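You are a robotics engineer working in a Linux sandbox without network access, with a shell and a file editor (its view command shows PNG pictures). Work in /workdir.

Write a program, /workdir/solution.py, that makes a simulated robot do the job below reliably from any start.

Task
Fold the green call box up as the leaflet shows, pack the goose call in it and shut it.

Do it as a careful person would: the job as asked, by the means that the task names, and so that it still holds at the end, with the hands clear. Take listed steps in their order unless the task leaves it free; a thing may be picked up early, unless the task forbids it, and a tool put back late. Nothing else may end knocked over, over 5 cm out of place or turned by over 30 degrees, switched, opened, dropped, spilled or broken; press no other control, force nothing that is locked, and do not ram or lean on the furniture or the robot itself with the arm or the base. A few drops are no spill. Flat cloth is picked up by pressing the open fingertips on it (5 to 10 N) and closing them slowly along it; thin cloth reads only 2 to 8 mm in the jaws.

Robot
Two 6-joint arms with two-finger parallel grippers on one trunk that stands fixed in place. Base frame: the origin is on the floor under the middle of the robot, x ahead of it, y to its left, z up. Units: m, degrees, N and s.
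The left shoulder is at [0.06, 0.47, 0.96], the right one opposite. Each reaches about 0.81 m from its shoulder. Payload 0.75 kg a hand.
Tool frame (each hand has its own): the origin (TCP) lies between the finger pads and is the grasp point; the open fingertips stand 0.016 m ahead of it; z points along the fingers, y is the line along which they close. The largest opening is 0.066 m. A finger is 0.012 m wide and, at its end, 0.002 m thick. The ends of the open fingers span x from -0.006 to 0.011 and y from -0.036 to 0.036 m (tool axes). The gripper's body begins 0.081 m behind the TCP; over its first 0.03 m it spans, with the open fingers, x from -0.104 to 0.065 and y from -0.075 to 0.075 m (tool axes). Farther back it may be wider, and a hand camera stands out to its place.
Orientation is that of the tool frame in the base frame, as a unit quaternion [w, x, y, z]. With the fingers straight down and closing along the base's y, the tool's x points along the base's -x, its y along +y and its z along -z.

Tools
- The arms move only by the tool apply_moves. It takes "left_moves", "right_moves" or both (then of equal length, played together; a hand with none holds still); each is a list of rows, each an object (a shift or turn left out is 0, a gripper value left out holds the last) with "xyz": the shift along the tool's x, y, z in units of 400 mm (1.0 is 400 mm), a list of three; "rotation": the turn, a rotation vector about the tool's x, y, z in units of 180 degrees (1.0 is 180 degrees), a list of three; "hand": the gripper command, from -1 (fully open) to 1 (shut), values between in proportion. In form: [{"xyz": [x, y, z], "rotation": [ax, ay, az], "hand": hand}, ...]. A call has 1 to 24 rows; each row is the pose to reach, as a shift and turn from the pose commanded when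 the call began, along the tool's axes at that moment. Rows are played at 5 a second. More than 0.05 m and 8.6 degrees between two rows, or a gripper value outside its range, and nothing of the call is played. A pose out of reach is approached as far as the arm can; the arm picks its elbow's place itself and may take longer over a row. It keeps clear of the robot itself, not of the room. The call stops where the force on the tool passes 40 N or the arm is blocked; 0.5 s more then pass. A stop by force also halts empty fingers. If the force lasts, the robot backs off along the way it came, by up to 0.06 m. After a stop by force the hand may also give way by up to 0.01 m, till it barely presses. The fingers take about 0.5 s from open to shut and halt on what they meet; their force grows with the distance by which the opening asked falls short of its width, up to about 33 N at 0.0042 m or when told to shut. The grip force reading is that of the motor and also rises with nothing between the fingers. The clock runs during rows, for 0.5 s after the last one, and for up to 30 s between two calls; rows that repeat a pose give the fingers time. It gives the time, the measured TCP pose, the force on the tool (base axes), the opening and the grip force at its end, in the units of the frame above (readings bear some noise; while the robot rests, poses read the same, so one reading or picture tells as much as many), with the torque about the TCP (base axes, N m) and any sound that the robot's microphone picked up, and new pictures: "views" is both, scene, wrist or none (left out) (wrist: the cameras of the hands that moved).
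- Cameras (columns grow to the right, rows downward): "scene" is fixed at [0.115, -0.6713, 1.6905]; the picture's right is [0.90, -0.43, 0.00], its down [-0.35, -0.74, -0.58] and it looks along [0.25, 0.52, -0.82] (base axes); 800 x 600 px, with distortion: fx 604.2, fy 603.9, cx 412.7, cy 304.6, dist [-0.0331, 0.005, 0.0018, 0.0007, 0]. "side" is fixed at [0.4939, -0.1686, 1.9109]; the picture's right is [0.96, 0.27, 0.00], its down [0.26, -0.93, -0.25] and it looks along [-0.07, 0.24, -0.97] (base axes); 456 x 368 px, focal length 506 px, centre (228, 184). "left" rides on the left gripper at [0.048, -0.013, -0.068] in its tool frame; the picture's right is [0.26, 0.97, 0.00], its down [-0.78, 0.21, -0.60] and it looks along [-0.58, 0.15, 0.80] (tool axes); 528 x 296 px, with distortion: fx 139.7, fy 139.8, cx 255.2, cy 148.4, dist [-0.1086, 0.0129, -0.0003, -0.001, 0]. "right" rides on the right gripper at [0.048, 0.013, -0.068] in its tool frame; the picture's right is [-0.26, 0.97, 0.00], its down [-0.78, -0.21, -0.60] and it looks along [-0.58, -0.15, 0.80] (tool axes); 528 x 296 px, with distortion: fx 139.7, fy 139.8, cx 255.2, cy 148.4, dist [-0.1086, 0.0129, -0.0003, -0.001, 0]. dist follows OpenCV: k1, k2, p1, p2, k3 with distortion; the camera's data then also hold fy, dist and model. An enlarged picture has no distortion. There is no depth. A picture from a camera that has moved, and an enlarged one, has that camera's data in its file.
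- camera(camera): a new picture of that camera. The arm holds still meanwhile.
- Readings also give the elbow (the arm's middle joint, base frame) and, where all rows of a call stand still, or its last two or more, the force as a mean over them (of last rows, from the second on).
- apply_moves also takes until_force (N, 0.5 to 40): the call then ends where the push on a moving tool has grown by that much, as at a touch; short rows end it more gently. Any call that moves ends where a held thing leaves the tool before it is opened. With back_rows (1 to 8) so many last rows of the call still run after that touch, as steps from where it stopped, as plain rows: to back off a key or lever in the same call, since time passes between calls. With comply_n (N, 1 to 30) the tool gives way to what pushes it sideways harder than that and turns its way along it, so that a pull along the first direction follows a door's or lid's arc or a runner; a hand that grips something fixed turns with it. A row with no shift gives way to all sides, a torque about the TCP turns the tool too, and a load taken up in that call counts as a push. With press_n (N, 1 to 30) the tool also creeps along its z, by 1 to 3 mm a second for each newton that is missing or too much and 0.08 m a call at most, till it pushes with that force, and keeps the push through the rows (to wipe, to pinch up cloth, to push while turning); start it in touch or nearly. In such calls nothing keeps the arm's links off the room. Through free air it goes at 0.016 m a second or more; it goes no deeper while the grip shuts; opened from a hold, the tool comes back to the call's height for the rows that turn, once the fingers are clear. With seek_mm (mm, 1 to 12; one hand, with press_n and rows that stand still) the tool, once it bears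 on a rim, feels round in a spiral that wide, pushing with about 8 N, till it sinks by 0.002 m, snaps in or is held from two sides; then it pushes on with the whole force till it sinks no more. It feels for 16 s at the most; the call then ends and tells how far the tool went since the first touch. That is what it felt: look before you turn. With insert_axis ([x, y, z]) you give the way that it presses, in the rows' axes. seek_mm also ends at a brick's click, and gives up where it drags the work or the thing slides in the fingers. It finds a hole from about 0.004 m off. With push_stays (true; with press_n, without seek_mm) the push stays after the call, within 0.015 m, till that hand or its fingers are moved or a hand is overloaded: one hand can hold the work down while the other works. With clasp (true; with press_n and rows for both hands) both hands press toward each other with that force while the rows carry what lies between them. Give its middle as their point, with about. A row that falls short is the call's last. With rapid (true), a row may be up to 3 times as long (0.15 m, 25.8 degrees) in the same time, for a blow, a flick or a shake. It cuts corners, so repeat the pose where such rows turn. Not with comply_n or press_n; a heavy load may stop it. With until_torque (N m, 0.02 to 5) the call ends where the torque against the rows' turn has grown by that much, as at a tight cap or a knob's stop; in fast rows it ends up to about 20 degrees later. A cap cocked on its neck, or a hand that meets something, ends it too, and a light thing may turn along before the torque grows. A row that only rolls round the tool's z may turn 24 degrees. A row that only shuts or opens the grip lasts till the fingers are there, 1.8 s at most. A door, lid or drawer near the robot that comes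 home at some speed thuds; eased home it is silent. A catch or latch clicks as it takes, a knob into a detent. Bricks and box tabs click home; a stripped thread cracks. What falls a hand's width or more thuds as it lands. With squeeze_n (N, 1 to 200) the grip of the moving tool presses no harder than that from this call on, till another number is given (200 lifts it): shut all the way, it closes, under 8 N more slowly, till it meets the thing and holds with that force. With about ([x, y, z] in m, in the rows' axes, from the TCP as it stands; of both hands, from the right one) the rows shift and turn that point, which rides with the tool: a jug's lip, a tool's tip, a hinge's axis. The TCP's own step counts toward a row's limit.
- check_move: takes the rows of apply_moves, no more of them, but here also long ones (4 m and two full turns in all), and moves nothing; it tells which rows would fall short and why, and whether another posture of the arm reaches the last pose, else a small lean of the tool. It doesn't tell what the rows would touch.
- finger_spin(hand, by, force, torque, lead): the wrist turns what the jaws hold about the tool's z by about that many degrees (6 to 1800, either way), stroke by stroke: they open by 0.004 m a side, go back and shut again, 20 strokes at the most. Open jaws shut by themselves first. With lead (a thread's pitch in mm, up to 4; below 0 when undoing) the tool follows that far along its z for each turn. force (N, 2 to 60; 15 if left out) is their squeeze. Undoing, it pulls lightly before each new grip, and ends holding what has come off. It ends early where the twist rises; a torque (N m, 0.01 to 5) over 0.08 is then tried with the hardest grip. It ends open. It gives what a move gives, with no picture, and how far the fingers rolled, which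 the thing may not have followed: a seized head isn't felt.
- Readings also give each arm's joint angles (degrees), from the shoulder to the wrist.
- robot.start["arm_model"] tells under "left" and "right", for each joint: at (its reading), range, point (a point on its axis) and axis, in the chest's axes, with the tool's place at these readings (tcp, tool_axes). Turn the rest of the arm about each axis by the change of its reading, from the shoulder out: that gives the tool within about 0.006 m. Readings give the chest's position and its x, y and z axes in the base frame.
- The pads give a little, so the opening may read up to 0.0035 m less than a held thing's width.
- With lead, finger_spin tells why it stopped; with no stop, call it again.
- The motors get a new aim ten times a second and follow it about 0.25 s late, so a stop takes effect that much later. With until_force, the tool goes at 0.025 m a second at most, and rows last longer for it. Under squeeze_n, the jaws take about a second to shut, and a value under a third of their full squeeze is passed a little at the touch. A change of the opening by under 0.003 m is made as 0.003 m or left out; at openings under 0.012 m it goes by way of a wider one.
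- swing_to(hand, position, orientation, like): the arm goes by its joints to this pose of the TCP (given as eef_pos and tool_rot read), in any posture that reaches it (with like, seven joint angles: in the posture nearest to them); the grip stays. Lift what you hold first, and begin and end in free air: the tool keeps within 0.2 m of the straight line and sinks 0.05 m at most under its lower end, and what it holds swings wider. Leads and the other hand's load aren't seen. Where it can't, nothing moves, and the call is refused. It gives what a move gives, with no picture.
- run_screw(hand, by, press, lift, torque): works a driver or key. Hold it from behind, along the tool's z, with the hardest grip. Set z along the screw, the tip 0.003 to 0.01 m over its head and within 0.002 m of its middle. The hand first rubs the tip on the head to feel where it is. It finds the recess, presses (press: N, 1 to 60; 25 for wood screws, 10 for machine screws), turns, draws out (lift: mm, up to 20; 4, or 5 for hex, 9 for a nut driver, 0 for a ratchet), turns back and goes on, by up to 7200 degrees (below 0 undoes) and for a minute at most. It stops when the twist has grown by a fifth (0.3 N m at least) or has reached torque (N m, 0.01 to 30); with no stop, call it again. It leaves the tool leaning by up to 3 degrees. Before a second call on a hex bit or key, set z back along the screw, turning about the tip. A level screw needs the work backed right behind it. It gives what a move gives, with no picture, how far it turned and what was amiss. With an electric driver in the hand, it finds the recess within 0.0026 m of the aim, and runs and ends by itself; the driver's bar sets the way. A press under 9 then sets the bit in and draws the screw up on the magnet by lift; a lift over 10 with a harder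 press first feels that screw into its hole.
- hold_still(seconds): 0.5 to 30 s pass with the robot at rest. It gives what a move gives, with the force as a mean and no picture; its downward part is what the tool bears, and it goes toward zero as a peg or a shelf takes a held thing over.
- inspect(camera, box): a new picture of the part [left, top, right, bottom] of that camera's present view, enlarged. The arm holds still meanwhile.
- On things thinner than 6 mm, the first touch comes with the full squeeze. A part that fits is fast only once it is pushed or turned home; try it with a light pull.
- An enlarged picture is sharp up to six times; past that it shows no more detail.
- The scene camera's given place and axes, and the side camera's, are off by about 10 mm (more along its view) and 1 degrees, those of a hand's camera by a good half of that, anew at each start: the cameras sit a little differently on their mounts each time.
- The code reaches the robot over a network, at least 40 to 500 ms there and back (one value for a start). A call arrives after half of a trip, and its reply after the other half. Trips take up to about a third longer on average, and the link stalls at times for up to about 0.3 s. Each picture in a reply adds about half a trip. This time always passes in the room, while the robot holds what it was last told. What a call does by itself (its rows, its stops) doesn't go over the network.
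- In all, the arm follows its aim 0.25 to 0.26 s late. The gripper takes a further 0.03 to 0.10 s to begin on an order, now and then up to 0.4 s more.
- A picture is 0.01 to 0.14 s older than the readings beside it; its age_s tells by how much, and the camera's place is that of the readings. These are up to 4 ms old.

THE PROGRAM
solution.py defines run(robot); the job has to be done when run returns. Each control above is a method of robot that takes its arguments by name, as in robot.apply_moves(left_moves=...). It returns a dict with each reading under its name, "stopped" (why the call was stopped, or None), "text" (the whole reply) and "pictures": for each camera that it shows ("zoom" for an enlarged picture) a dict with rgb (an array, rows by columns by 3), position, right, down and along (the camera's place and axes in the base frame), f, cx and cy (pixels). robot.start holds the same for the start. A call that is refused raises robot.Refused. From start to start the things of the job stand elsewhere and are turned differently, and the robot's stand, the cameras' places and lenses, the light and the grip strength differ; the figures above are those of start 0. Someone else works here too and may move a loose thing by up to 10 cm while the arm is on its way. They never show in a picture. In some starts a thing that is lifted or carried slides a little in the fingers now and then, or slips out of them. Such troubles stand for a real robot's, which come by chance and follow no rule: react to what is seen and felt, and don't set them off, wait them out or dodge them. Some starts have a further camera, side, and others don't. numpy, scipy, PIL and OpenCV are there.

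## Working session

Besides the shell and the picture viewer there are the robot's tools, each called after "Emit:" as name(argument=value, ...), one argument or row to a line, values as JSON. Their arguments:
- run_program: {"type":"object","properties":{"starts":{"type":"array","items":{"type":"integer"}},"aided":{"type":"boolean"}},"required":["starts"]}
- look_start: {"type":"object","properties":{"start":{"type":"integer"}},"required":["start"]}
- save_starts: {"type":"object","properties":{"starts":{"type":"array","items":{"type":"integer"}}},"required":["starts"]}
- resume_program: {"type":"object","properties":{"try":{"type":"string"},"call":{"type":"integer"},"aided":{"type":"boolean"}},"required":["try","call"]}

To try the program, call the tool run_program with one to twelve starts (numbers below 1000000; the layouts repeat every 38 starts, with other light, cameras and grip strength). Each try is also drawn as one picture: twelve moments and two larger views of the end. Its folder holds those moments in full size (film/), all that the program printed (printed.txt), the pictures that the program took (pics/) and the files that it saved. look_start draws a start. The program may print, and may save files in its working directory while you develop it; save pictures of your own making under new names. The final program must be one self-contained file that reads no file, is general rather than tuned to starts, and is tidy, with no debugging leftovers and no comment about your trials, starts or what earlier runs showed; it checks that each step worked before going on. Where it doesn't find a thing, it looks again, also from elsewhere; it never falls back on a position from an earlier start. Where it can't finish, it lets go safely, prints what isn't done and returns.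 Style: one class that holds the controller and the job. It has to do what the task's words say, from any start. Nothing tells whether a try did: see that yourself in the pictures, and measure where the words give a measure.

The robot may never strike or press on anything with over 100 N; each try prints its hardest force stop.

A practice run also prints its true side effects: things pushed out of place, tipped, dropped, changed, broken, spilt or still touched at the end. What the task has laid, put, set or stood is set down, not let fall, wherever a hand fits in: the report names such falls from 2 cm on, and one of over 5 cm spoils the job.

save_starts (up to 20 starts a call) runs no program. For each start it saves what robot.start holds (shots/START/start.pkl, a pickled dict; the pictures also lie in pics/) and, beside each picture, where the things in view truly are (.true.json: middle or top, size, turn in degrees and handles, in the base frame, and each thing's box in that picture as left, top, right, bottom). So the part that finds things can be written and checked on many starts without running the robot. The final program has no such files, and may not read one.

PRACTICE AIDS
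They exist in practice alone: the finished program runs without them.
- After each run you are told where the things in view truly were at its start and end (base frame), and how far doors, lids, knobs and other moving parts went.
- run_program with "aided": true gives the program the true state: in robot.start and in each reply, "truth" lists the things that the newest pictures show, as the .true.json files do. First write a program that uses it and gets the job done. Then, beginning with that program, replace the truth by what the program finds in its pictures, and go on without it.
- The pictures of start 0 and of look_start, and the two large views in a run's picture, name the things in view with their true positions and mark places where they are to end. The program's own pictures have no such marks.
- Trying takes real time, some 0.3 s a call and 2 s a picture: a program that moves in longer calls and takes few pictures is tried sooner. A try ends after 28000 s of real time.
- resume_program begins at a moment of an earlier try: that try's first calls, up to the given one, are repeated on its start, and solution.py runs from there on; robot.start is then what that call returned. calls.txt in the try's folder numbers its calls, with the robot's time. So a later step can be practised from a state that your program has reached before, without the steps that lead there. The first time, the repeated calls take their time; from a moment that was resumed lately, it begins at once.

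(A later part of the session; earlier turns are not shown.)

```bash
cd /workdir && ls && ls src dev runs | head -100 && cat src/a_head.py src/b_card.py src/c_ctl.py
```

```text
dev
out
pics
runs
shots
solution.py
src
start0
dev:
cal1.py
cal2.py
ctl.py
dbg.py
deck.py
dry.py
e1.py
e2.py
e3.py
e4.py
e5.py
e6.py
e7.py
e8.py
fr1.py
geo.py
hook.py
jl.py
kin.py
lay.py
lay2.py
lib0.py
mk.py
mont.py
o.sh
rect.py
rect2.py
s1.py
s2.py
s3.py
s4.py
s5.py
sil.py
stiff.py
stiff2.py
tile.py
vis0.py

runs:
003_start10
004_start26
005_start8
006_start8
007_start8
008_start8
009_start8
010_start8
011_start8
012_start12
012_start14
012_start18
012_start4
012_start5
012_start8
013_start8
014_start8
015_start8
016_start8
017_start8
018_start8
019_start8
020_start8
021_start8
022_start8

src:
a_head.py
b_card.py
c_ctl.py
e_fold.py
"""Fold the green call box, pack the goose call in it and shut it.

Lengths are in mm, angles in degrees, forces in N. The box frame has its origin on the table under the middle of the
base, u toward the lid, v to the left and w up. Hand poses in it are written for the left hand and mirrored for the
right, so that a positive v always means the hand's own side.
"""
from collections import namedtuple

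import cv2
import numpy as np
from scipy.ndimage import map_coordinates
from scipy.optimize import least_squares
from scipy.spatial.transform import Rotation

HANDS = ('left', 'right')
SIDE = {'left': 1, 'right': -1}
OTHER = {'left': 'right', 'right': 'left'}
OPEN = 66.0

# The arm: shoulder, links, joint limits and joint stiffness (N m per radian).
SHOULDER = {h: np.array([60.0, 470.0 * SIDE[h], 960.0]) for h in HANDS}
UPPER_ARM, FOREARM, WRIST = np.array([59.55, 0.0, 300.0]), 300.0, 199.7
TOOL_AT_ZERO = np.array([[0, 0, 1.0], [0, 1, 0], [-1, 0, 0]])
LIMITS = np.array([[-175, -104, 2, -175, -105, -175], [175, 70, 178, 175, 126, 175]])
STIFFNESS = np.array([80.0, 210.0, 250.0, 70.0, 170.0, 50.0])
# How far a joint rests from its aim after moving up (first row) or down; shoulder and elbow per N m of weight.
TRAIL = np.array([[-0.1, 0.02, 0.02, -0.3, -0.4, -0.25], [0.12, 0.225, 0.3, 0.3, 0.1, 0.25]])
DOWN = np.diag([-1.0, 1.0, -1.0])

Pose = namedtuple('Pose', 'p R gap push')


class Trouble(Exception):
    """A step of the job could not be done."""


def cosd(a):
    return np.cos(np.radians(a))


def sind(a):
    return np.sin(np.radians(a))


def unit(v):
    return np.asarray(v, float) / np.linalg.norm(v)


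def wrap(a, period=360):
    return (a + period / 2) % period - period / 2


def rx(a):
    return np.array([[1, 0, 0], [0, cosd(a), -sind(a)], [0, sind(a), cosd(a)]])


def ry(a):
    return np.array([[cosd(a), 0, sind(a)], [0, 1, 0], [-sind(a), 0, cosd(a)]])


def rz(a):
    return np.array([[cosd(a), -sind(a), 0], [sind(a), cosd(a), 0], [0, 0, 1]])


def turn_by(vector):
    return Rotation.from_rotvec(vector, degrees=True).as_matrix()


def turn_of(R):
    return Rotation.from_matrix(R).as_rotvec(degrees=True)


def aim(roll=0, out=0, back=0):
    """A tool pointing down, rolled about the vertical, leant out to its own side and then back toward the lid."""
    return ry(back) @ rx(-out) @ rz(roll) @ DOWN


def blend(a, b, t):
    return Pose(a.p + t * (b.p - a.p), a.R @ turn_by(t * turn_of(a.R.T @ b.R)), a.gap + t * (b.gap - a.gap),
                a.push + t * (b.push - a.push))


def linkage(hand, q):
    """The TCP, the tool's axes, and a point on and the direction of every joint axis."""
    s, shoulder = -SIDE[hand], SHOULDER[hand]
    upper = rz(s * q[0]) @ ry(q[1])
    fore = upper @ ry(q[2] - 90)
    tool = fore @ rx(s * q[3]) @ ry(q[4])
    elbow = shoulder + upper @ UPPER_ARM
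    wrist = elbow + FOREARM * fore[:, 0]
    points = np.array([shoulder, shoulder, elbow, wrist, wrist, wrist])
    axes = np.array([[0, 0, s], upper[:, 1], upper[:, 1], s * fore[:, 0], tool[:, 1], s * tool[:, 0]])
    return wrist + WRIST * tool[:, 0], tool @ rx(s * q[5]) @ TOOL_AT_ZERO, points, axes


def forward(hand, q):
    return linkage(hand, q)[:2]


def jacobian(hand, q):
    """The TCP's shift per radian of each joint."""
    p, _, points, axes = linkage(hand, q)
    return np.cross(axes, p - points).T


def inverse(hand, p, R, near):
    """The joint angles nearest to `near` that reach a pose with the elbow up, or None."""
    s, length = -SIDE[hand], np.linalg.norm(UPPER_ARM)
    wrist = p - WRIST * R[:, 2] - SHOULDER[hand]
    waist, out, far = np.degrees(np.arctan2(wrist[1], wrist[0])), np.hypot(*wrist[:2]), np.linalg.norm(wrist)
    if not 100 < far < length + FOREARM - 0.1:
        return None
    rise = np.degrees(np.arctan2(wrist[2], out) + np.arccos((length**2 + far**2 - FOREARM**2) / (2 * length * far)))
    shoulder = 90 - rise - np.degrees(np.arctan2(UPPER_ARM[0], UPPER_ARM[2]))
    dip = np.degrees(np.arctan2(length * sind(rise) - wrist[2], out - length * cosd(rise)))
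    M = (rz(waist) @ ry(dip)).T @ R @ TOOL_AT_ZERO.T
    found = []
    for g in (1, -1):
        last = [s * np.arctan2(g * M[1, 0], -g * M[2, 0]), g * np.arccos(np.clip(M[0, 0], -1, 1)),
                s * np.arctan2(g * M[0, 1], g * M[0, 2])]
        found.append(near + wrap(np.r_[s * waist, shoulder, dip - shoulder + 90, np.degrees(last)] - near))
    return min(found, key=lambda q: np.abs(q - near).sum())


def trail(hand, q, way):
    """How far the joints come to rest from their aim, given the way (+1, -1 or 0) each has last moved."""
    p, R, (shoulder, _, elbow, wrist, *_), _ = linkage(hand, q)
    out = unit(np.r_[(wrist - shoulder)[:2], 0])
    masses = [(0.8, shoulder + 0.7 * (elbow - shoulder)), (0.32, elbow + 0.35 * (wrist - elbow)),
              (0.41, elbow + 0.88 * (wrist - elbow)), (0.12, wrist + 50 * R[:, 2]), (0.85, p + R @ [-18, 0, -95])]
    load = np.ones(6)
    load[1] = 0.00981 * sum(m * (x - shoulder) @ out for m, x in masses)
    load[2] = 0.00981 * sum(m * (x - elbow) @ out for m, x in masses[1:])
    return load * (TRAIL[0] + TRAIL[1] + way * (TRAIL[0] - TRAIL[1])) / 2


def strain(hand, q, push):
    """How far the joints' aims must lead for the tool to push with a force."""
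    return np.degrees(jacobian(hand, q).T @ push / 1000 / STIFFNESS)


# The blank: the left half of its outline, and places where a fingertip can press on it.
OUTLINE = np.array([(-112, 0), (-112, 95), (-110, 95), (-108.5, 117), (-95.5, 141.8), (-52.6, 141.8), (-52.6, 159.3),
                    (-48.3, 159.3), (-45.6, 224.3), (45.6, 224.3), (48.3, 159.3), (52.6, 159.3), (52.6, 141.8),
                    (95.5, 141.8), (108.5, 117), (112, 90), (120.5, 104), (128, 115), (141, 127), (156.5, 138.3),
                    (187, 138.3), (204.5, 87), (212, 82), (244, 82), (260, 75), (266, 60), (266, 0)])
OUTLINE = np.vstack([OUTLINE, OUTLINE[::-1] * [1, -1]])
PINS = [(u, s * v) for u, v in ((80, 115), (-80, 115), (20, 135), (15, 190), (170, 110), (175, 65), (238, 45),
                                (-85, 65), (80, 65)) for s in (1, -1)]
DECK = 250  # the fingertips keep this far ahead of the robot
FRONT, BACK, WALL, LID, FLAP = -1, 1, 61.0, 99.5, 54.0


def moment(angle):
    """The moment (N mm) of a long crease that is bent this far for the first time."""
    return 480 * np.radians(min(angle, 14 + 0.43 * (angle - 14)))


def along(end, angle):
    """The direction up the front or back wall, and its inward normal, when it is folded by an angle."""
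    return np.array([end * cosd(angle), 0, sind(angle)]), np.array([-end * sind(angle), 0, cosd(angle)])


def on_wall(end, radius, angle, v=0.0):
    """A place on the outer face of the front or back wall."""
    up, inward = along(end, angle)
    return [end * 51.5, v, 1.5] + radius * up - 1.5 * inward


class BoxPacker:
    """The controller of both arms and the job."""

    def __init__(self, robot):
        self.robot = robot
        self.reply = robot.start
        self.offset = {h: np.zeros(6) for h in HANDS}
        self.way = {h: np.zeros(6) for h in HANDS}
        self.command = {h: self.reading(h) for h in HANDS}
        self.goal = {h: Pose(*self.reading(h), OPEN, np.zeros(3)) for h in HANDS}
        self.origin, self.yaw = None, 0.0

    # ---------------------------------------------------------------- the arms

    def call(self, name, **arguments):
        reply = getattr(self.robot, name)(**arguments)
        if 'left_eef_pos' in reply:
            self.reply = reply
        return reply

    def reading(self, hand):
        w, *xyz = self.reply[hand + '_tool_rot']
        return 1000 * np.array(self.reply[hand + '_eef_pos']), Rotation.from_quat(xyz + [w]).as_matrix()

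    def joints(self, hand):
        """The six joint readings, refined by the finer reading of the TCP."""
        q = np.delete(np.array(self.reply[hand + '_joint angles'], float), 2)
        J = np.radians(jacobian(hand, q))
        return q + J.T @ np.linalg.solve(J @ J.T + 2 * np.eye(3), self.reading(hand)[0] - forward(hand, q)[0])

    def pose(self, hand):
        """Where the tool truly is, as far as the calibration tells."""
        return Pose(*forward(hand, self.joints(hand) + self.offset[hand]), self.goal[hand].gap, np.zeros(3))

    def gap(self, hand):
        return 1000 * self.reply[hand + '_finger_gap']

    def move(self, step=45, turn=8, **arguments):
        """Lead one hand or both through lists of poses, in rows of at most `step` and `turn`; False if stopped."""
        routes = {h: arguments.pop(h) for h in HANDS if h in arguments}
        paths = {h: [self.goal[h]] for h in routes}
        for i in range(max(map(len, routes.values()))):
            legs = {h: (paths[h][-1], route[min(i, len(route) - 1)]) for h, route in routes.items()}
            size = max(max(np.linalg.norm(b.p - a.p) / step, np.linalg.norm(turn_of(a.R.T @ b.R)) / turn)
                       for a, b in legs.values())
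            count = max(1, int(np.ceil(size - 1e-6)))
            for h, (a, b) in legs.items():
                paths[h] += [blend(a, b, (k + 1) / count) for k in range(count)]
        return self.play({h: self.aims(h, path) for h, path in paths.items()}, **arguments)

    def aims(self, hand, path):
        """For each pose after the first, the pose to command so that the soft joints get there."""
        q, way, held, rows = self.joints(hand), self.way[hand], None, []
        for pose in path:
            q = inverse(hand, pose.p, pose.R, q + self.offset[hand])
            if q is None:
                raise Trouble('the %s arm cannot reach its work' % hand)
            q = q - self.offset[hand]
            target = q + strain(hand, q, pose.push)
            if held is None:
                held = target
                continue
            moved = np.abs(target - held) > 0.06
            way, held = np.where(moved, np.sign(target - held), way), np.where(moved, target, held)
            rows.append((Pose(*forward(hand, target - trail(hand, q, way)), pose.gap, pose.push), pose, way))
        return rows

    def play(self, rows, **options):
        """Send rows of (command, goal, way), split to the size and number that a call takes."""
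        steps = {h: [] for h in rows}
        last = {h: Pose(*self.command[h], self.goal[h].gap, np.zeros(3)) for h in rows}
        for row in zip(*rows.values()):
            size = max(max(np.linalg.norm(r[0].p - last[h].p) / 49.5,
                           np.linalg.norm(turn_of(last[h].R.T @ r[0].R)) / 8.55) for h, r in zip(rows, row))
            count = max(1, int(np.ceil(size)))
            for h, r in zip(rows, row):
                steps[h] += [(blend(last[h], r[0], (k + 1) / count), r[1], r[2]) for k in range(count)]
                last[h] = r[0]
        total = max(map(len, steps.values()))
        for first in range(0, total, 24):
            moves = {}
            for h in steps:
                part, (p, R) = steps[h][first:first + 24], self.command[h]
                moves[h + '_moves'] = [dict(xyz=(R.T @ (c.p - p) / 400).tolist(),
                                            rotation=(turn_of(R.T @ c.R) / 180).tolist(),
                                            hand=float(np.clip(1 - 2 * c.gap / OPEN, -1, 1))) for c, _, _ in part]
                self.command[h], self.goal[h], self.way[h] = part[-1][0][:2], part[-1][1], part[-1][2]
            reply = self.call('apply_moves', **moves, **options)
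            if reply['stopped'] or 'out of reach' in reply['text']:
                for h in steps:
                    self.command[h], self.goal[h], self.way[h] = self.reading(h), self.pose(h), np.zeros(6)
                return False
        return True

    def travel(self, **poses):
        """Take hands through free air by their joints, to the posture with the wrist bent downward."""
        ends = {h: inverse(h, pose.p, pose.R, np.array([45, 30, 100, 0, 120, 0.0])) for h, pose in poses.items()}
        if any(q is None for q in ends.values()):
            raise Trouble('an arm cannot reach its work')
        starts = {h: self.joints(h) + self.offset[h] for h in poses}
        count = 1
        while True:
            paths = {h: [Pose(*forward(h, starts[h] + k / count * (ends[h] - starts[h])), pose.gap, np.zeros(3))
                         for k in range(count + 1)] for h, pose in poses.items()}
            size = max(max(np.linalg.norm(b.p - a.p) / 47, np.linalg.norm(turn_of(a.R.T @ b.R)) / 8.3,
                           np.abs(ends[h] - starts[h]).max() / count / 12)
                       for h, path in paths.items() for a, b in zip(path, path[1:]))
            if size <= 1:
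                return self.play({h: self.aims(h, path) for h, path in paths.items()})
            count = max(count + 1, int(count * size))

    def take_over(self, hand):
        """Make the pose that the hand reads its commanded pose, from which all rows count."""
        self.command[hand] = self.reading(hand)
        self.call('swing_to', hand=hand, position=list(self.reply[hand + '_eef_pos']),
                  orientation=list(self.reply[hand + '_tool_rot']))
        self.goal[hand], self.way[hand] = self.pose(hand), np.zeros(6)

    def wait(self, seconds):
        self.call('hold_still', seconds=seconds)

    def tip(self, hand, point, R, gap=0.0, finger=0, push=(0, 0, 0), depth=0.0):
        """The pose that puts a fingertip (+1 or -1 along the tool's y, 0 between them) at a point of the box frame.

        With `depth` the place that far up the fingers goes there instead.
        """
        mirror = np.diag([1.0, SIDE[hand], 1.0])
        axes = rz(self.yaw) @ mirror
        tcp = np.asarray(point, float) - R @ [2.5, finger * gap / 2, 16 - depth]
        return Pose(self.origin + axes @ tcp, axes @ R @ mirror, float(gap), axes @ np.asarray(push, float))

    def shifted(self, hand, by, gap=None):
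        """The hand's goal, moved in the box frame and with no push."""
        goal = self.goal[hand]
        by = rz(self.yaw) @ np.multiply(by, [1, SIDE[hand], 1])
        return Pose(goal.p + by, goal.R, goal.gap if gap is None else gap, np.zeros(3))
```

```bash
cd /workdir && cat src/e_fold.py dev/hook.py dev/mk.py dev/o.sh dev/s3.py dev/s4.py dev/s5.py dev/dry.py
```

```text
    # ---------------------------------------------------------------- turning the flat blank

    def pin(self, hand, origin, yaw, place, height, push=(0, 0, 0)):
        """The shut fingertips over a place of the blank, when that lies at this origin and yaw."""
        p = origin + rz(yaw) @ [*place, height]
        R = ry(np.clip((340 - p[0]) / 10, -15, 10)) @ rx(-18 * SIDE[hand]) @ DOWN
        return Pose(p - R @ [2.5, 0, 16], R, 0.0, np.asarray(push, float))

    def drag(self, origin, yaw):
        """Slide the blank toward an origin and yaw under one fingertip of each hand, as far as one stroke goes."""
        def extent(angle):
            return (OUTLINE @ rz(angle)[0, :2]).max()

        limit = max(560, self.origin[0] + extent(self.yaw) - 20)
        path = [(self.origin, self.yaw)]
        for t in np.linspace(0, 1, 21)[1:]:
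            o, a = self.origin + t * (origin - self.origin), self.yaw + t * (yaw - self.yaw)
            path.append((np.r_[max(min(o[0], limit - extent(a)), min(path[-1][0][0] + 15, 270)), o[1:]], a))

        def strokes(hand, place):
            for i, (o, a) in enumerate(path):
                pose = self.pin(hand, o, a, place, 3)
                wrist = pose.p - WRIST * pose.R[:, 2] - SHOULDER[hand]
                if pose.p[0] < DECK or not 250 < np.linalg.norm(wrist) < 575:
                    return i
            return len(path)

        def merit(pair):
            count = min(reach[h][place] for h, place in zip(HANDS, pair))
            apart = [rz(a)[:2, :2] @ np.subtract(*pair) for _, a in path[:count]]
            count = next((i for i, d in enumerate(apart) if d[1] < 60 or np.hypot(*d) < 220), count)
            return count, np.hypot(*np.subtract(*pair))

        reach = {h: {place: strokes(h, place) for place in PINS} for h in HANDS}
        pair = max(((a, b) for a in PINS for b in PINS), key=merit)
        path, places = path[:merit(pair)[0]], dict(zip(HANDS, pair))
        if len(path) < 2:
            raise Trouble('the blank lies where the hands cannot turn it')
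        self.travel(**{h: self.pin(h, *path[0], places[h], 70) for h in HANDS})
        self.move(**{h: [self.pin(h, *path[0], places[h], 12)] for h in HANDS})
        routes = {}
        for h in HANDS:
            track = [self.pin(h, *stage, places[h], 3, (0, 0, -8)) for stage in path]
            routes[h] = [blend(self.goal[h], track[0], 0.7), track[0], track[0]]
            for a, b in zip(track, track[1:]):
                routes[h].append(b._replace(push=b.push + 3.5 * unit(b.p - a.p + 1e-9)))
            routes[h] += [track[-1], self.pin(h, *path[-1], places[h], 15), self.pin(h, *path[-1], places[h], 80)]
        self.move(step=25, **routes)
        self.origin, self.yaw = path[-1]

    # ---------------------------------------------------------------- the front and back walls

    def blade(self, end, point, gap, lean=45, push=(0, 0, 0)):
        """The lower fingertip of the hand that works at this end of the box, leaning away from it."""
        return self.tip('left' if end == BACK else 'right', point, aim(-90 * end, 0, lean * end), gap, 1, push)

    def pry(self, end, length, angle, force, v=0.0):
        """Press a fingertip against the card's edge and raise it, so that it stays off the table."""
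        hand, out = 'left' if end == BACK else 'right', np.array([end, 0, 0])
        edge = on_wall(end, length, 0, v) + [0, 0, 1.4]
        self.move(**{hand: [self.blade(end, edge + 13 * out + [0, 0, 10], 50)]})
        self.move(step=3, **{hand: [self.blade(end, edge + gone * out, 50, push=[-end * f, 0, -2])
                                    for gone, f in ((8, 0), (1, 2), (0, force / 2), (0, force))]})
        route = []
        for a in np.arange(0, angle + 1, 3):
            up, inward = along(end, a)
            route.append(self.blade(end, on_wall(end, length - a * (length - WALL) / 800, a, v) + 1.4 * inward, 50,
                                    push=inward * moment(a) / length - force * up))
        self.move(**{hand: route})
        self.move(**{hand: [self.shifted(hand, 12 * out)]})

    def bend(self, end, angle, radius, gap=0, lean=50, v=22):
        return self.blade(end, on_wall(end, radius, angle, -end * v), gap, lean,
                          along(end, angle)[1] * moment(angle) / radius)

    def fold_front(self):
        def holder(height, force=0):
            return self.tip('left', (5, -22, height), aim(0, 0, 35), 60, push=(0, 0, -force))

        self.travel(left=holder(70), right=self.blade(FRONT, (-125, 22, 70), 50))
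        self.move(left=[holder(15)])
        self.move(step=4, left=[holder(6, 14)])
        self.pry(FRONT, WALL - 0.5, 33, 11, 22)
        self.move(step=6, right=[self.blade(FRONT, (u, 22, w), 50) for u, w in ((-122, 12), (-120, 2.5), (-101, 2.5))])
        self.mark('under')
        route = [self.blade(FRONT, on_wall(FRONT, WALL, a, 22) + [9, 0, -7.5], 45, 45,
                            along(FRONT, a)[1] * moment(a) / WALL) for a in (15, 23, 31)]
        self.move(right=route)
        for angles in ((40, 50, 60), (70, 80, 90), (100, 110, 120), (128, 134, 140)):
            self.move(right=[self.bend(FRONT, a, 44, 25, min(40 + a / 10, 52)) for a in angles])
        self.move(right=[self.bend(FRONT, 140, 44, 0, 52)], left=[holder(12), self.shifted('left', (60, 0, 90))])

    def fold_back(self):
        def lid(a):
            up, inward = along(BACK, 1.66 * a)
            return self.blade(BACK, on_wall(BACK, WALL, a) + 92 * up, OPEN, 45, inward * moment(a) / 150)

        self.travel(left=self.blade(BACK, (280, 0, 70), 50))
        self.pry(BACK, WALL + LID + FLAP, 33, 5)
        self.move(step=15, left=[self.blade(BACK, (u, 0, w), OPEN) for u, w in ((280, 60), (280, 12), (276, 3))])
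        self.mark('flap')
        self.move(step=8, left=[self.blade(BACK, (252, 0, 3), OPEN)])
        self.move(left=[self.blade(BACK, (238, 0, 60), OPEN), lid(25)], step=15)
        self.move(left=[lid(a) for a in range(32, 65, 8)], step=15)
        self.snap()
        self.move(left=[lid(a) for a in (52, 40, 30)] + [self.blade(BACK, (235, 0, 150), OPEN),
                        self.blade(BACK, (240, -22, 100), 0, 50), self.blade(BACK, (235, -22, 25), 0, 50)], step=25)
        self.mark('lid')
        self.move(left=[self.blade(BACK, (110, -22, 25), 0, 50)], step=15)
        for angles in ((50, 60, 70), (80, 90, 100), (110, 120), (128, 135, 142)):
            self.move(left=[self.bend(BACK, a, 53) for a in angles])
        self.snap()
        self.mark('both')
        self.wait(15); self.wait(15)
        self.move(left=[self.bend(BACK, a, 53)._replace(push=np.zeros(3) if a < 95 else self.bend(BACK, a, 53).push * (a - 90) / 60)
                        for a in range(135, 60, -10)],
                  right=[self.bend(FRONT, a, 44, 0, 52)._replace(push=np.zeros(3) if a < 95 else self.bend(FRONT, a, 44).push * (a - 90) / 60)
                         for a in range(135, 60, -10)])
        self.move(left=[self.shifted('left', (60, 0, 20))], right=[self.shifted('right', (-40, 0, 40))])

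# ------------------------------------------------------------------ development harness
import pickle, time, base64, zlib
_out=open('out.txt','w')
def say(*a): print(*a,file=_out,flush=True)
def fmt(v,k=0): return '['+' '.join('%.*f'%(k,x) for x in v)+']'
SHORT={'front wall':'F','back wall':'B','lid':'Lid','tuck flap':'T'}
for _a in('left','right'):
    for _n,_k in(('front ear','fe'),('back ear','be'),('outer wall','o'),('wall top','t'),('inner wall','i'),('lid wing','w')): SHORT[_a+' '+_n]=_a[0].upper()+_k
def truth_of(r): return {t['name']:t for t in r.get('truth',[])}
class Dev(BoxPacker):
    SKIP=('robot','reply','log','marks','shown')
    def __init__(s,robot):
        super().__init__(robot); s.n=0; s.fing={}; s.log=[]; s.marks={}; s.shown={}; s.cams={k:{a:(b if a!='rgb' else b.shape) for a,b in v.items()} for k,v in robot.start.get('pictures',{}).items()}
        if STATE: s.__dict__.update(pickle.loads(zlib.decompress(base64.b64decode(STATE)))); s.goal={h:Pose(*g) for h,g in s.goal.items()}
    def mark(s,name):
        d={k:v for k,v in s.__dict__.items() if k not in s.SKIP}; d['goal']={h:tuple(g) for h,g in s.goal.items()}
        s.marks[name]=(s.n,pickle.dumps(d)); pickle.dump(s.marks,open('marks.pkl','wb')); say('==',name,'call',s.n,'t=%.0f'%s.reply['time'])
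    def local(s,h):
        P=s.pose(h); return rz(s.yaw).T@(P.p+P.R@[2.5,s.fing.get(h,0)*s.goal[h].gap/2,16]-s.origin)*[1,SIDE[h],1]
    def call(s,name,**k):
        r=super().call(name,**k); s.n+=1
        s.log.append((s.n,name,{a:b for a,b in k.items() if not a.endswith('moves')},{a:b for a,b in r.items() if a!='pictures'},dict(s.command),{h:tuple(g) for h,g in s.goal.items()}))
        if name in('apply_moves','hold_still','swing_to'):
            o='#%d'%s.n
            for h in HANDS:
                if h+'_moves' in k and s.origin is not None:
                    P=s.pose(h); g=s.goal[h]; e=rz(s.yaw).T@(P.p-g.p)*[1,SIDE[h],1]
                    o+=' %s%s e%s'%(h[0].upper(),fmt(s.local(h)),fmt(e))
                    if g.gap<12: o+=' g%.1f'%s.gap(h)
                    if np.linalg.norm(r[h+'_wrist_force'])>FMIN: o+=' F'+fmt(rz(s.yaw).T@r[h+'_wrist_force']*[1,SIDE[h],1])
            T=truth_of(r); now={SHORT[n[15:]]:round(t['now']) for n,t in sorted(T.items()) if 'now' in t}
            b=T.get('green call box')
            if b: now['box']=(*[round(1000*x) for x in b['centre']],round(b['yaw']+90))+((b['tilt'],) if b['tilt'] else ())
            o+=' |'+''.join(' %s=%s'%(a,str(v).replace(' ','')) for a,v in now.items() if s.shown.get(a,0)!=v); s.shown.update(now)
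            extra=[l for l in r['text'].split('\n') if any(w in l for w in('sound','heard','reach','clear of','stopped','short'))]
            say(o,*[l[:170] for l in extra])
        return r
    def tip(s,hand,point,R,gap=0.,finger=0,*a,**k):
        s.fing[hand]=finger*SIDE[hand]; return super().tip(hand,point,R,gap,finger,*a,**k)
    def true_box(s):
        b=truth_of(s.reply)['green call box']; s.origin=np.array([1000*b['centre'][0],1000*b['centre'][1],740.]); s.yaw=b['yaw']+90
    def snap(s,cam='scene',size=520,at=(0,0,50)):
        if DRY: return
        c=s.cams[cam]; d=(s.origin+at)/1000-c['position']; z=d@c['along']
        u=c['cx']+c['f']*(d@c['right'])/z; v=c['cy']+c['f']*(d@c['down'])/z; w=c['f']*size/z/2000
        H,W=c['rgb'][:2]; hh=w*H/W; u=np.clip(u,w,W-w); v=np.clip(v,hh,H-hh)
        return s.call('inspect',camera=cam,box=[int(u-w),int(v-hh),int(u+w),int(v+hh)])
    def done(s): pickle.dump(s.log,open('log.pkl','wb'))
DRY=False; FMIN=20
import sys,pickle,base64,zlib,glob
# mk.py exp.py [run mark]: solution.py = src + harness + experiment
src=''.join(open(f).read() for f in sorted(glob.glob('src/*.py')) if 'z_' not in f)+open('dev/hook.py').read()
state=None;mark=None
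if len(sys.argv)>2:
    run=glob.glob('runs/'+sys.argv[2]+'*')[0]; mark=sys.argv[3]; n,d=pickle.load(open(run+'/marks.pkl','rb'))[mark]
    state=base64.b64encode(zlib.compress(d)).decode(); print('resume',run[5:],'call',n)
src+='STATE=%r\nMARK=%r\n'%(state,mark)
open('solution.py','w').write(src+open('dev/'+sys.argv[1]).read())
#!/bin/bash
# show the newest run's log (from a mark on) and tile its zooms
d=$(ls -d runs/* | tail -1); echo $d; tail -n ${1:-200} $d/out.txt; grep -A12 Traceback $d/printed.txt
ls $d/pics/*zoom*.png >/dev/null 2>&1 && python3 dev/tile.py /tmp/t.png ${2:-2} ${3:-600} $d/pics/*zoom*.png
def wall(sign, r, a):
    n=np.array([-sign*sind(a),0,cosd(a)])
    return np.array([sign*(51.5+r*cosd(a)),0,1.5+r*sind(a)])-1.5*n, n
def moment(a): return .95*np.radians(min(a,14+.43*(a-14)))
def run(robot):
    global FMIN; FMIN=0
    c=Dev(robot)
    if not MARK:
        c.offset={'left':np.array([1.16,.55,-.64,-2.62,.07,.9]),'right':np.array([.42,.36,-.42,-1.25,-.12,-2.7])}
        for h in HANDS: c.take_over(h)
        c.true_box()
        for i in range(3):
            if abs(c.yaw-95)<6: break
            c.drag(np.array([335,50,740.]),95)
            if not DRY: c.true_box()
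        c.mark('turned')
    H=aim(0,0,35); V=np.array([0,22,0])
    hold=lambda w,f=0:c.tip('left',(-10,-22,w),H,60,push=(0,0,-f))
    for trial,(lean,Fr,top) in enumerate(((45,10,12),(45,15,12),(20,10,12),(20,15,12),(45,12,30))):
        R=aim(90,0,-lean)
        fin=lambda p,gap=50,push=(0,0,0):c.tip('right',p+V,R,gap,1,push)
        if trial==0:
            c.travel(left=hold(70),right=fin([-125,0,70]))
            c.move(left=[hold(12)],right=[fin([-125,0,10])])
            c.move(step=4,left=[hold(3,14)])
        else: c.move(right=[fin([-125,0,30]),fin([-125,0,10])])
        if not DRY: c.true_box()
        say('trial',lean,Fr)
        w=2*sind(lean)
        c.move(step=3,right=[fin([-120,0,w],push=(0,0,-2)),fin([-113,0,w],push=(2,0,-1)),fin([-112,0,w],push=(Fr/2,0,-2)),fin([-112,0,w],push=(Fr,0,-2))])
        P=[]
        for a in np.arange(0,top+1,3):
            p,n=wall(-1,60.5,a); P.append(fin(p+w*n,50,n*moment(a)/.06+Fr*np.array([cosd(a),0,-sind(a)])))
        c.move(right=P)
        c.move(right=[c.shifted('right',(-10,0,0))])
    c.done()
def run(robot):
    global FMIN; FMIN=12
    c=Dev(robot)
    c.fold_front(); c.mark('front')
    c.fold_back(); c.snap(); c.mark('walls')
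    c.done()
def run(robot):
    global FMIN, say; FMIN=0
    c=Dev(robot); loud=say; say=lambda *a:None
    hold=lambda w,f=0:c.tip('left',(5,-22,w),aim(0,0,35),60,push=(0,0,-f))
    c.travel(left=hold(70),right=c.blade(FRONT,(-125,22,70),50))
    c.move(left=[hold(15)]); c.move(step=4,left=[hold(6,14)])
    F=lambda:truth_of(c.reply)['green call box front wall']['now']
    for Fr,da,dn,lean in [(Fr,4,dn,lean) for lean in (45,25) for dn in (6,10) for Fr in (8,11,14) for k in range(2)]:
        if not DRY: c.true_box()
        B=lambda p,push=(0,0,0):c.blade(FRONT,p,56,lean,push)
        w=2*sind(lean); edge=np.array([-112,22,w])
        c.move(right=[c.shifted('right',(-12,0,0)),B(edge+[-10,0,8])])
        c.move(step=4,right=[B(edge+[-g,0,0],[f,0,-d]) for g,f,d in((6,0,1),(0,2,2),(0,3,dn),(0,Fr/2+dn/2,dn),(0,Fr+dn/2,dn))])
        o='Fr%d da%.1f dn%d lean%d: %s F%s %.1f'%(Fr,da,dn,lean,fmt(c.local('right'),1),fmt(rz(c.yaw).T@c.reply['right_wrist_force']),0 if DRY else F())
        P=[B(edge,[Fr+dn/4,0,-dn/2])]
        for a in np.arange(0,12.1,da or 1.5):
            up,n=along(FRONT,a); P.append(B(on_wall(FRONT,60.5,a,22)+w*n,n*moment(a)/60-Fr*up))
        for part in ([P] if da else [[p] for p in P]):
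            c.move(right=part); o+=' -> %s %.1f'%(fmt(c.local('right'),1),0 if DRY else F())
        loud(o)
    c.done()
# dry run of solution.py on a kinematic stand-in: reach, joint limits, clearances to table, deck and the other hand
import sys,pickle,numpy as np,os
from scipy.spatial import cKDTree
start=pickle.load(open('shots/%s/start.pkl'%(sys.argv[1] if len(sys.argv)>1 else 8),'rb'))
import json; start['truth']=json.load(open('shots/%s/pics/000_scene.true.json'%(sys.argv[1] if len(sys.argv)>1 else 8)))['things']
src=open('solution.py').read(); os.makedirs('/tmp/dry',exist_ok=True); os.chdir('/tmp/dry'); G={}; exec(src,G); G['DRY']=True; G['say']=lambda *a:print(*a) if a[0]=='==' else None
globals().update({k:G[k] for k in 'forward inverse linkage turn_by Rotation LIMITS HANDS Dev'.split()})
def boxpts(x,y,z,d=8):
    g=np.stack(np.meshgrid(*[np.linspace(a,b,max(2,int(abs(b-a)/d)+1)) for a,b in(x,y,z)]),-1).reshape(-1,3); return g
def hand_pts(h,gap):
    P=[boxpts((-20,20),(-75,75),(-70,-95)),boxpts((20,35),(-40,40),(-90,-95)),boxpts((-30,25),(-28,28),(-95,-165)),boxpts((-104,-60),(-22,22),(-92,-130)),boxpts((-60,-30),(-15,15),(-110,-130)),
       boxpts((45,65),np.array([-23,-3])*(1 if h=='left' else -1),(-68,-88)),boxpts((-35,35),(-35,35),(-165,-235),12)]
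    F=[]
    for t in np.arange(8,88,6):
        w=min(6+.34*t,27); a=.09*t; b=min(2+.37*t,24)
        for s in(1,-1): F+=[[2.5+x,s*(gap/2+y),16-t] for x in(-w,0,w) for y in(a,b)]
    return np.vstack(P),np.array(F)
class Fake:
    class Refused(Exception): pass
    def __init__(s):
        s.start=start; s.t=0; s.n=0; s.q={h:np.delete(np.array(start[h+'_joint angles']),2) for h in HANDS}; s.gap={h:66. for h in HANDS}; s.dev=None
    def state(s):
        r=dict(stopped=None,text='',time=s.t,pictures={},truth=start['truth'])
        for h in HANDS:
            p,R=forward(h,s.q[h]); x=Rotation.from_matrix(R).as_quat()
            r.update({h+'_eef_pos':p/1000,h+'_tool_rot':[x[3],*x[:3]],h+'_joint angles':np.insert(s.q[h],2,0),h+'_finger_gap':max(s.gap[h],3)/1000,h+'_wrist_force':np.zeros(3),h+'_gripper_force':0})
        return r
    def hold_still(s,seconds): s.t+=seconds; s.n+=1; return s.state()
    def camera(s,**k): s.n+=1; return s.state()
    inspect=swing_to=camera
    def apply_moves(s,**k):
        s.n+=1; rows={h:k[h+'_moves'] for h in HANDS if h+'_moves' in k}; base={h:forward(h,s.q[h]) for h in rows}; worst={}
        def note(key,v,lim):
            if v<lim: worst[key]=min(worst.get(key,1e9),v)
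        N=len(next(iter(rows.values())))
        for i in range(N):
            for h in rows:
                r=rows[h][i]; p,R=base[h]; q=inverse(h,p+R@np.array(r['xyz'])*400,R@turn_by(np.array(r['rotation'])*180),s.q[h])
                if q is None: note(h+' unreachable',0,1); continue
                note(h+' jump',-np.abs(q-s.q[h]).max(),-20); s.q[h]=q; s.gap[h]=33*(1-r['hand'])
                m=np.minimum(q-LIMITS[0],LIMITS[1]-q); note('%s limit j%d'%(h,m.argmin()),m.min(),6); note(h+' singular',abs(q[4]),14)
            W={}
            for h in HANDS:
                q=s.q[h]+s.dev.offset[h]; p,R,pts,_=linkage(h,q); B,F=hand_pts(h,s.gap[h]); B=p+B@R.T; F=p+F@R.T; W[h]=np.vstack([B,F])
                if h in rows:
                    note(h+' table',B[:,2].min()-740,10); X=W[h]; note(h+' deck',np.maximum(X[:,0]-180,X[:,2]-835).min(),15)
            note('hands',cKDTree(W['left']).query(W['right'],distance_upper_bound=40)[0].min(),22)
        s.t+=.2*N+.7
        if worst: print('  #%d'%s.dev.n,{a:round(float(b)) for a,b in worst.items()})
        return s.state()
f=Fake(); init=Dev.__init__
def init2(s,robot):
    init(s,robot); f.dev=s
    if G['STATE']:
        for h in HANDS: f.q[h]=inverse(h,*s.command[h],np.array([45,30,100,0,120,0.])); f.gap[h]=s.goal[h].gap
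        s.reply=f.state()
Dev.__init__=init2; Dev.true_box=(lambda s,tb=Dev.true_box:tb(s) if s.origin is None else None)
G['run'](f); print('time %.0f calls %d'%(f.t,f.n))
```

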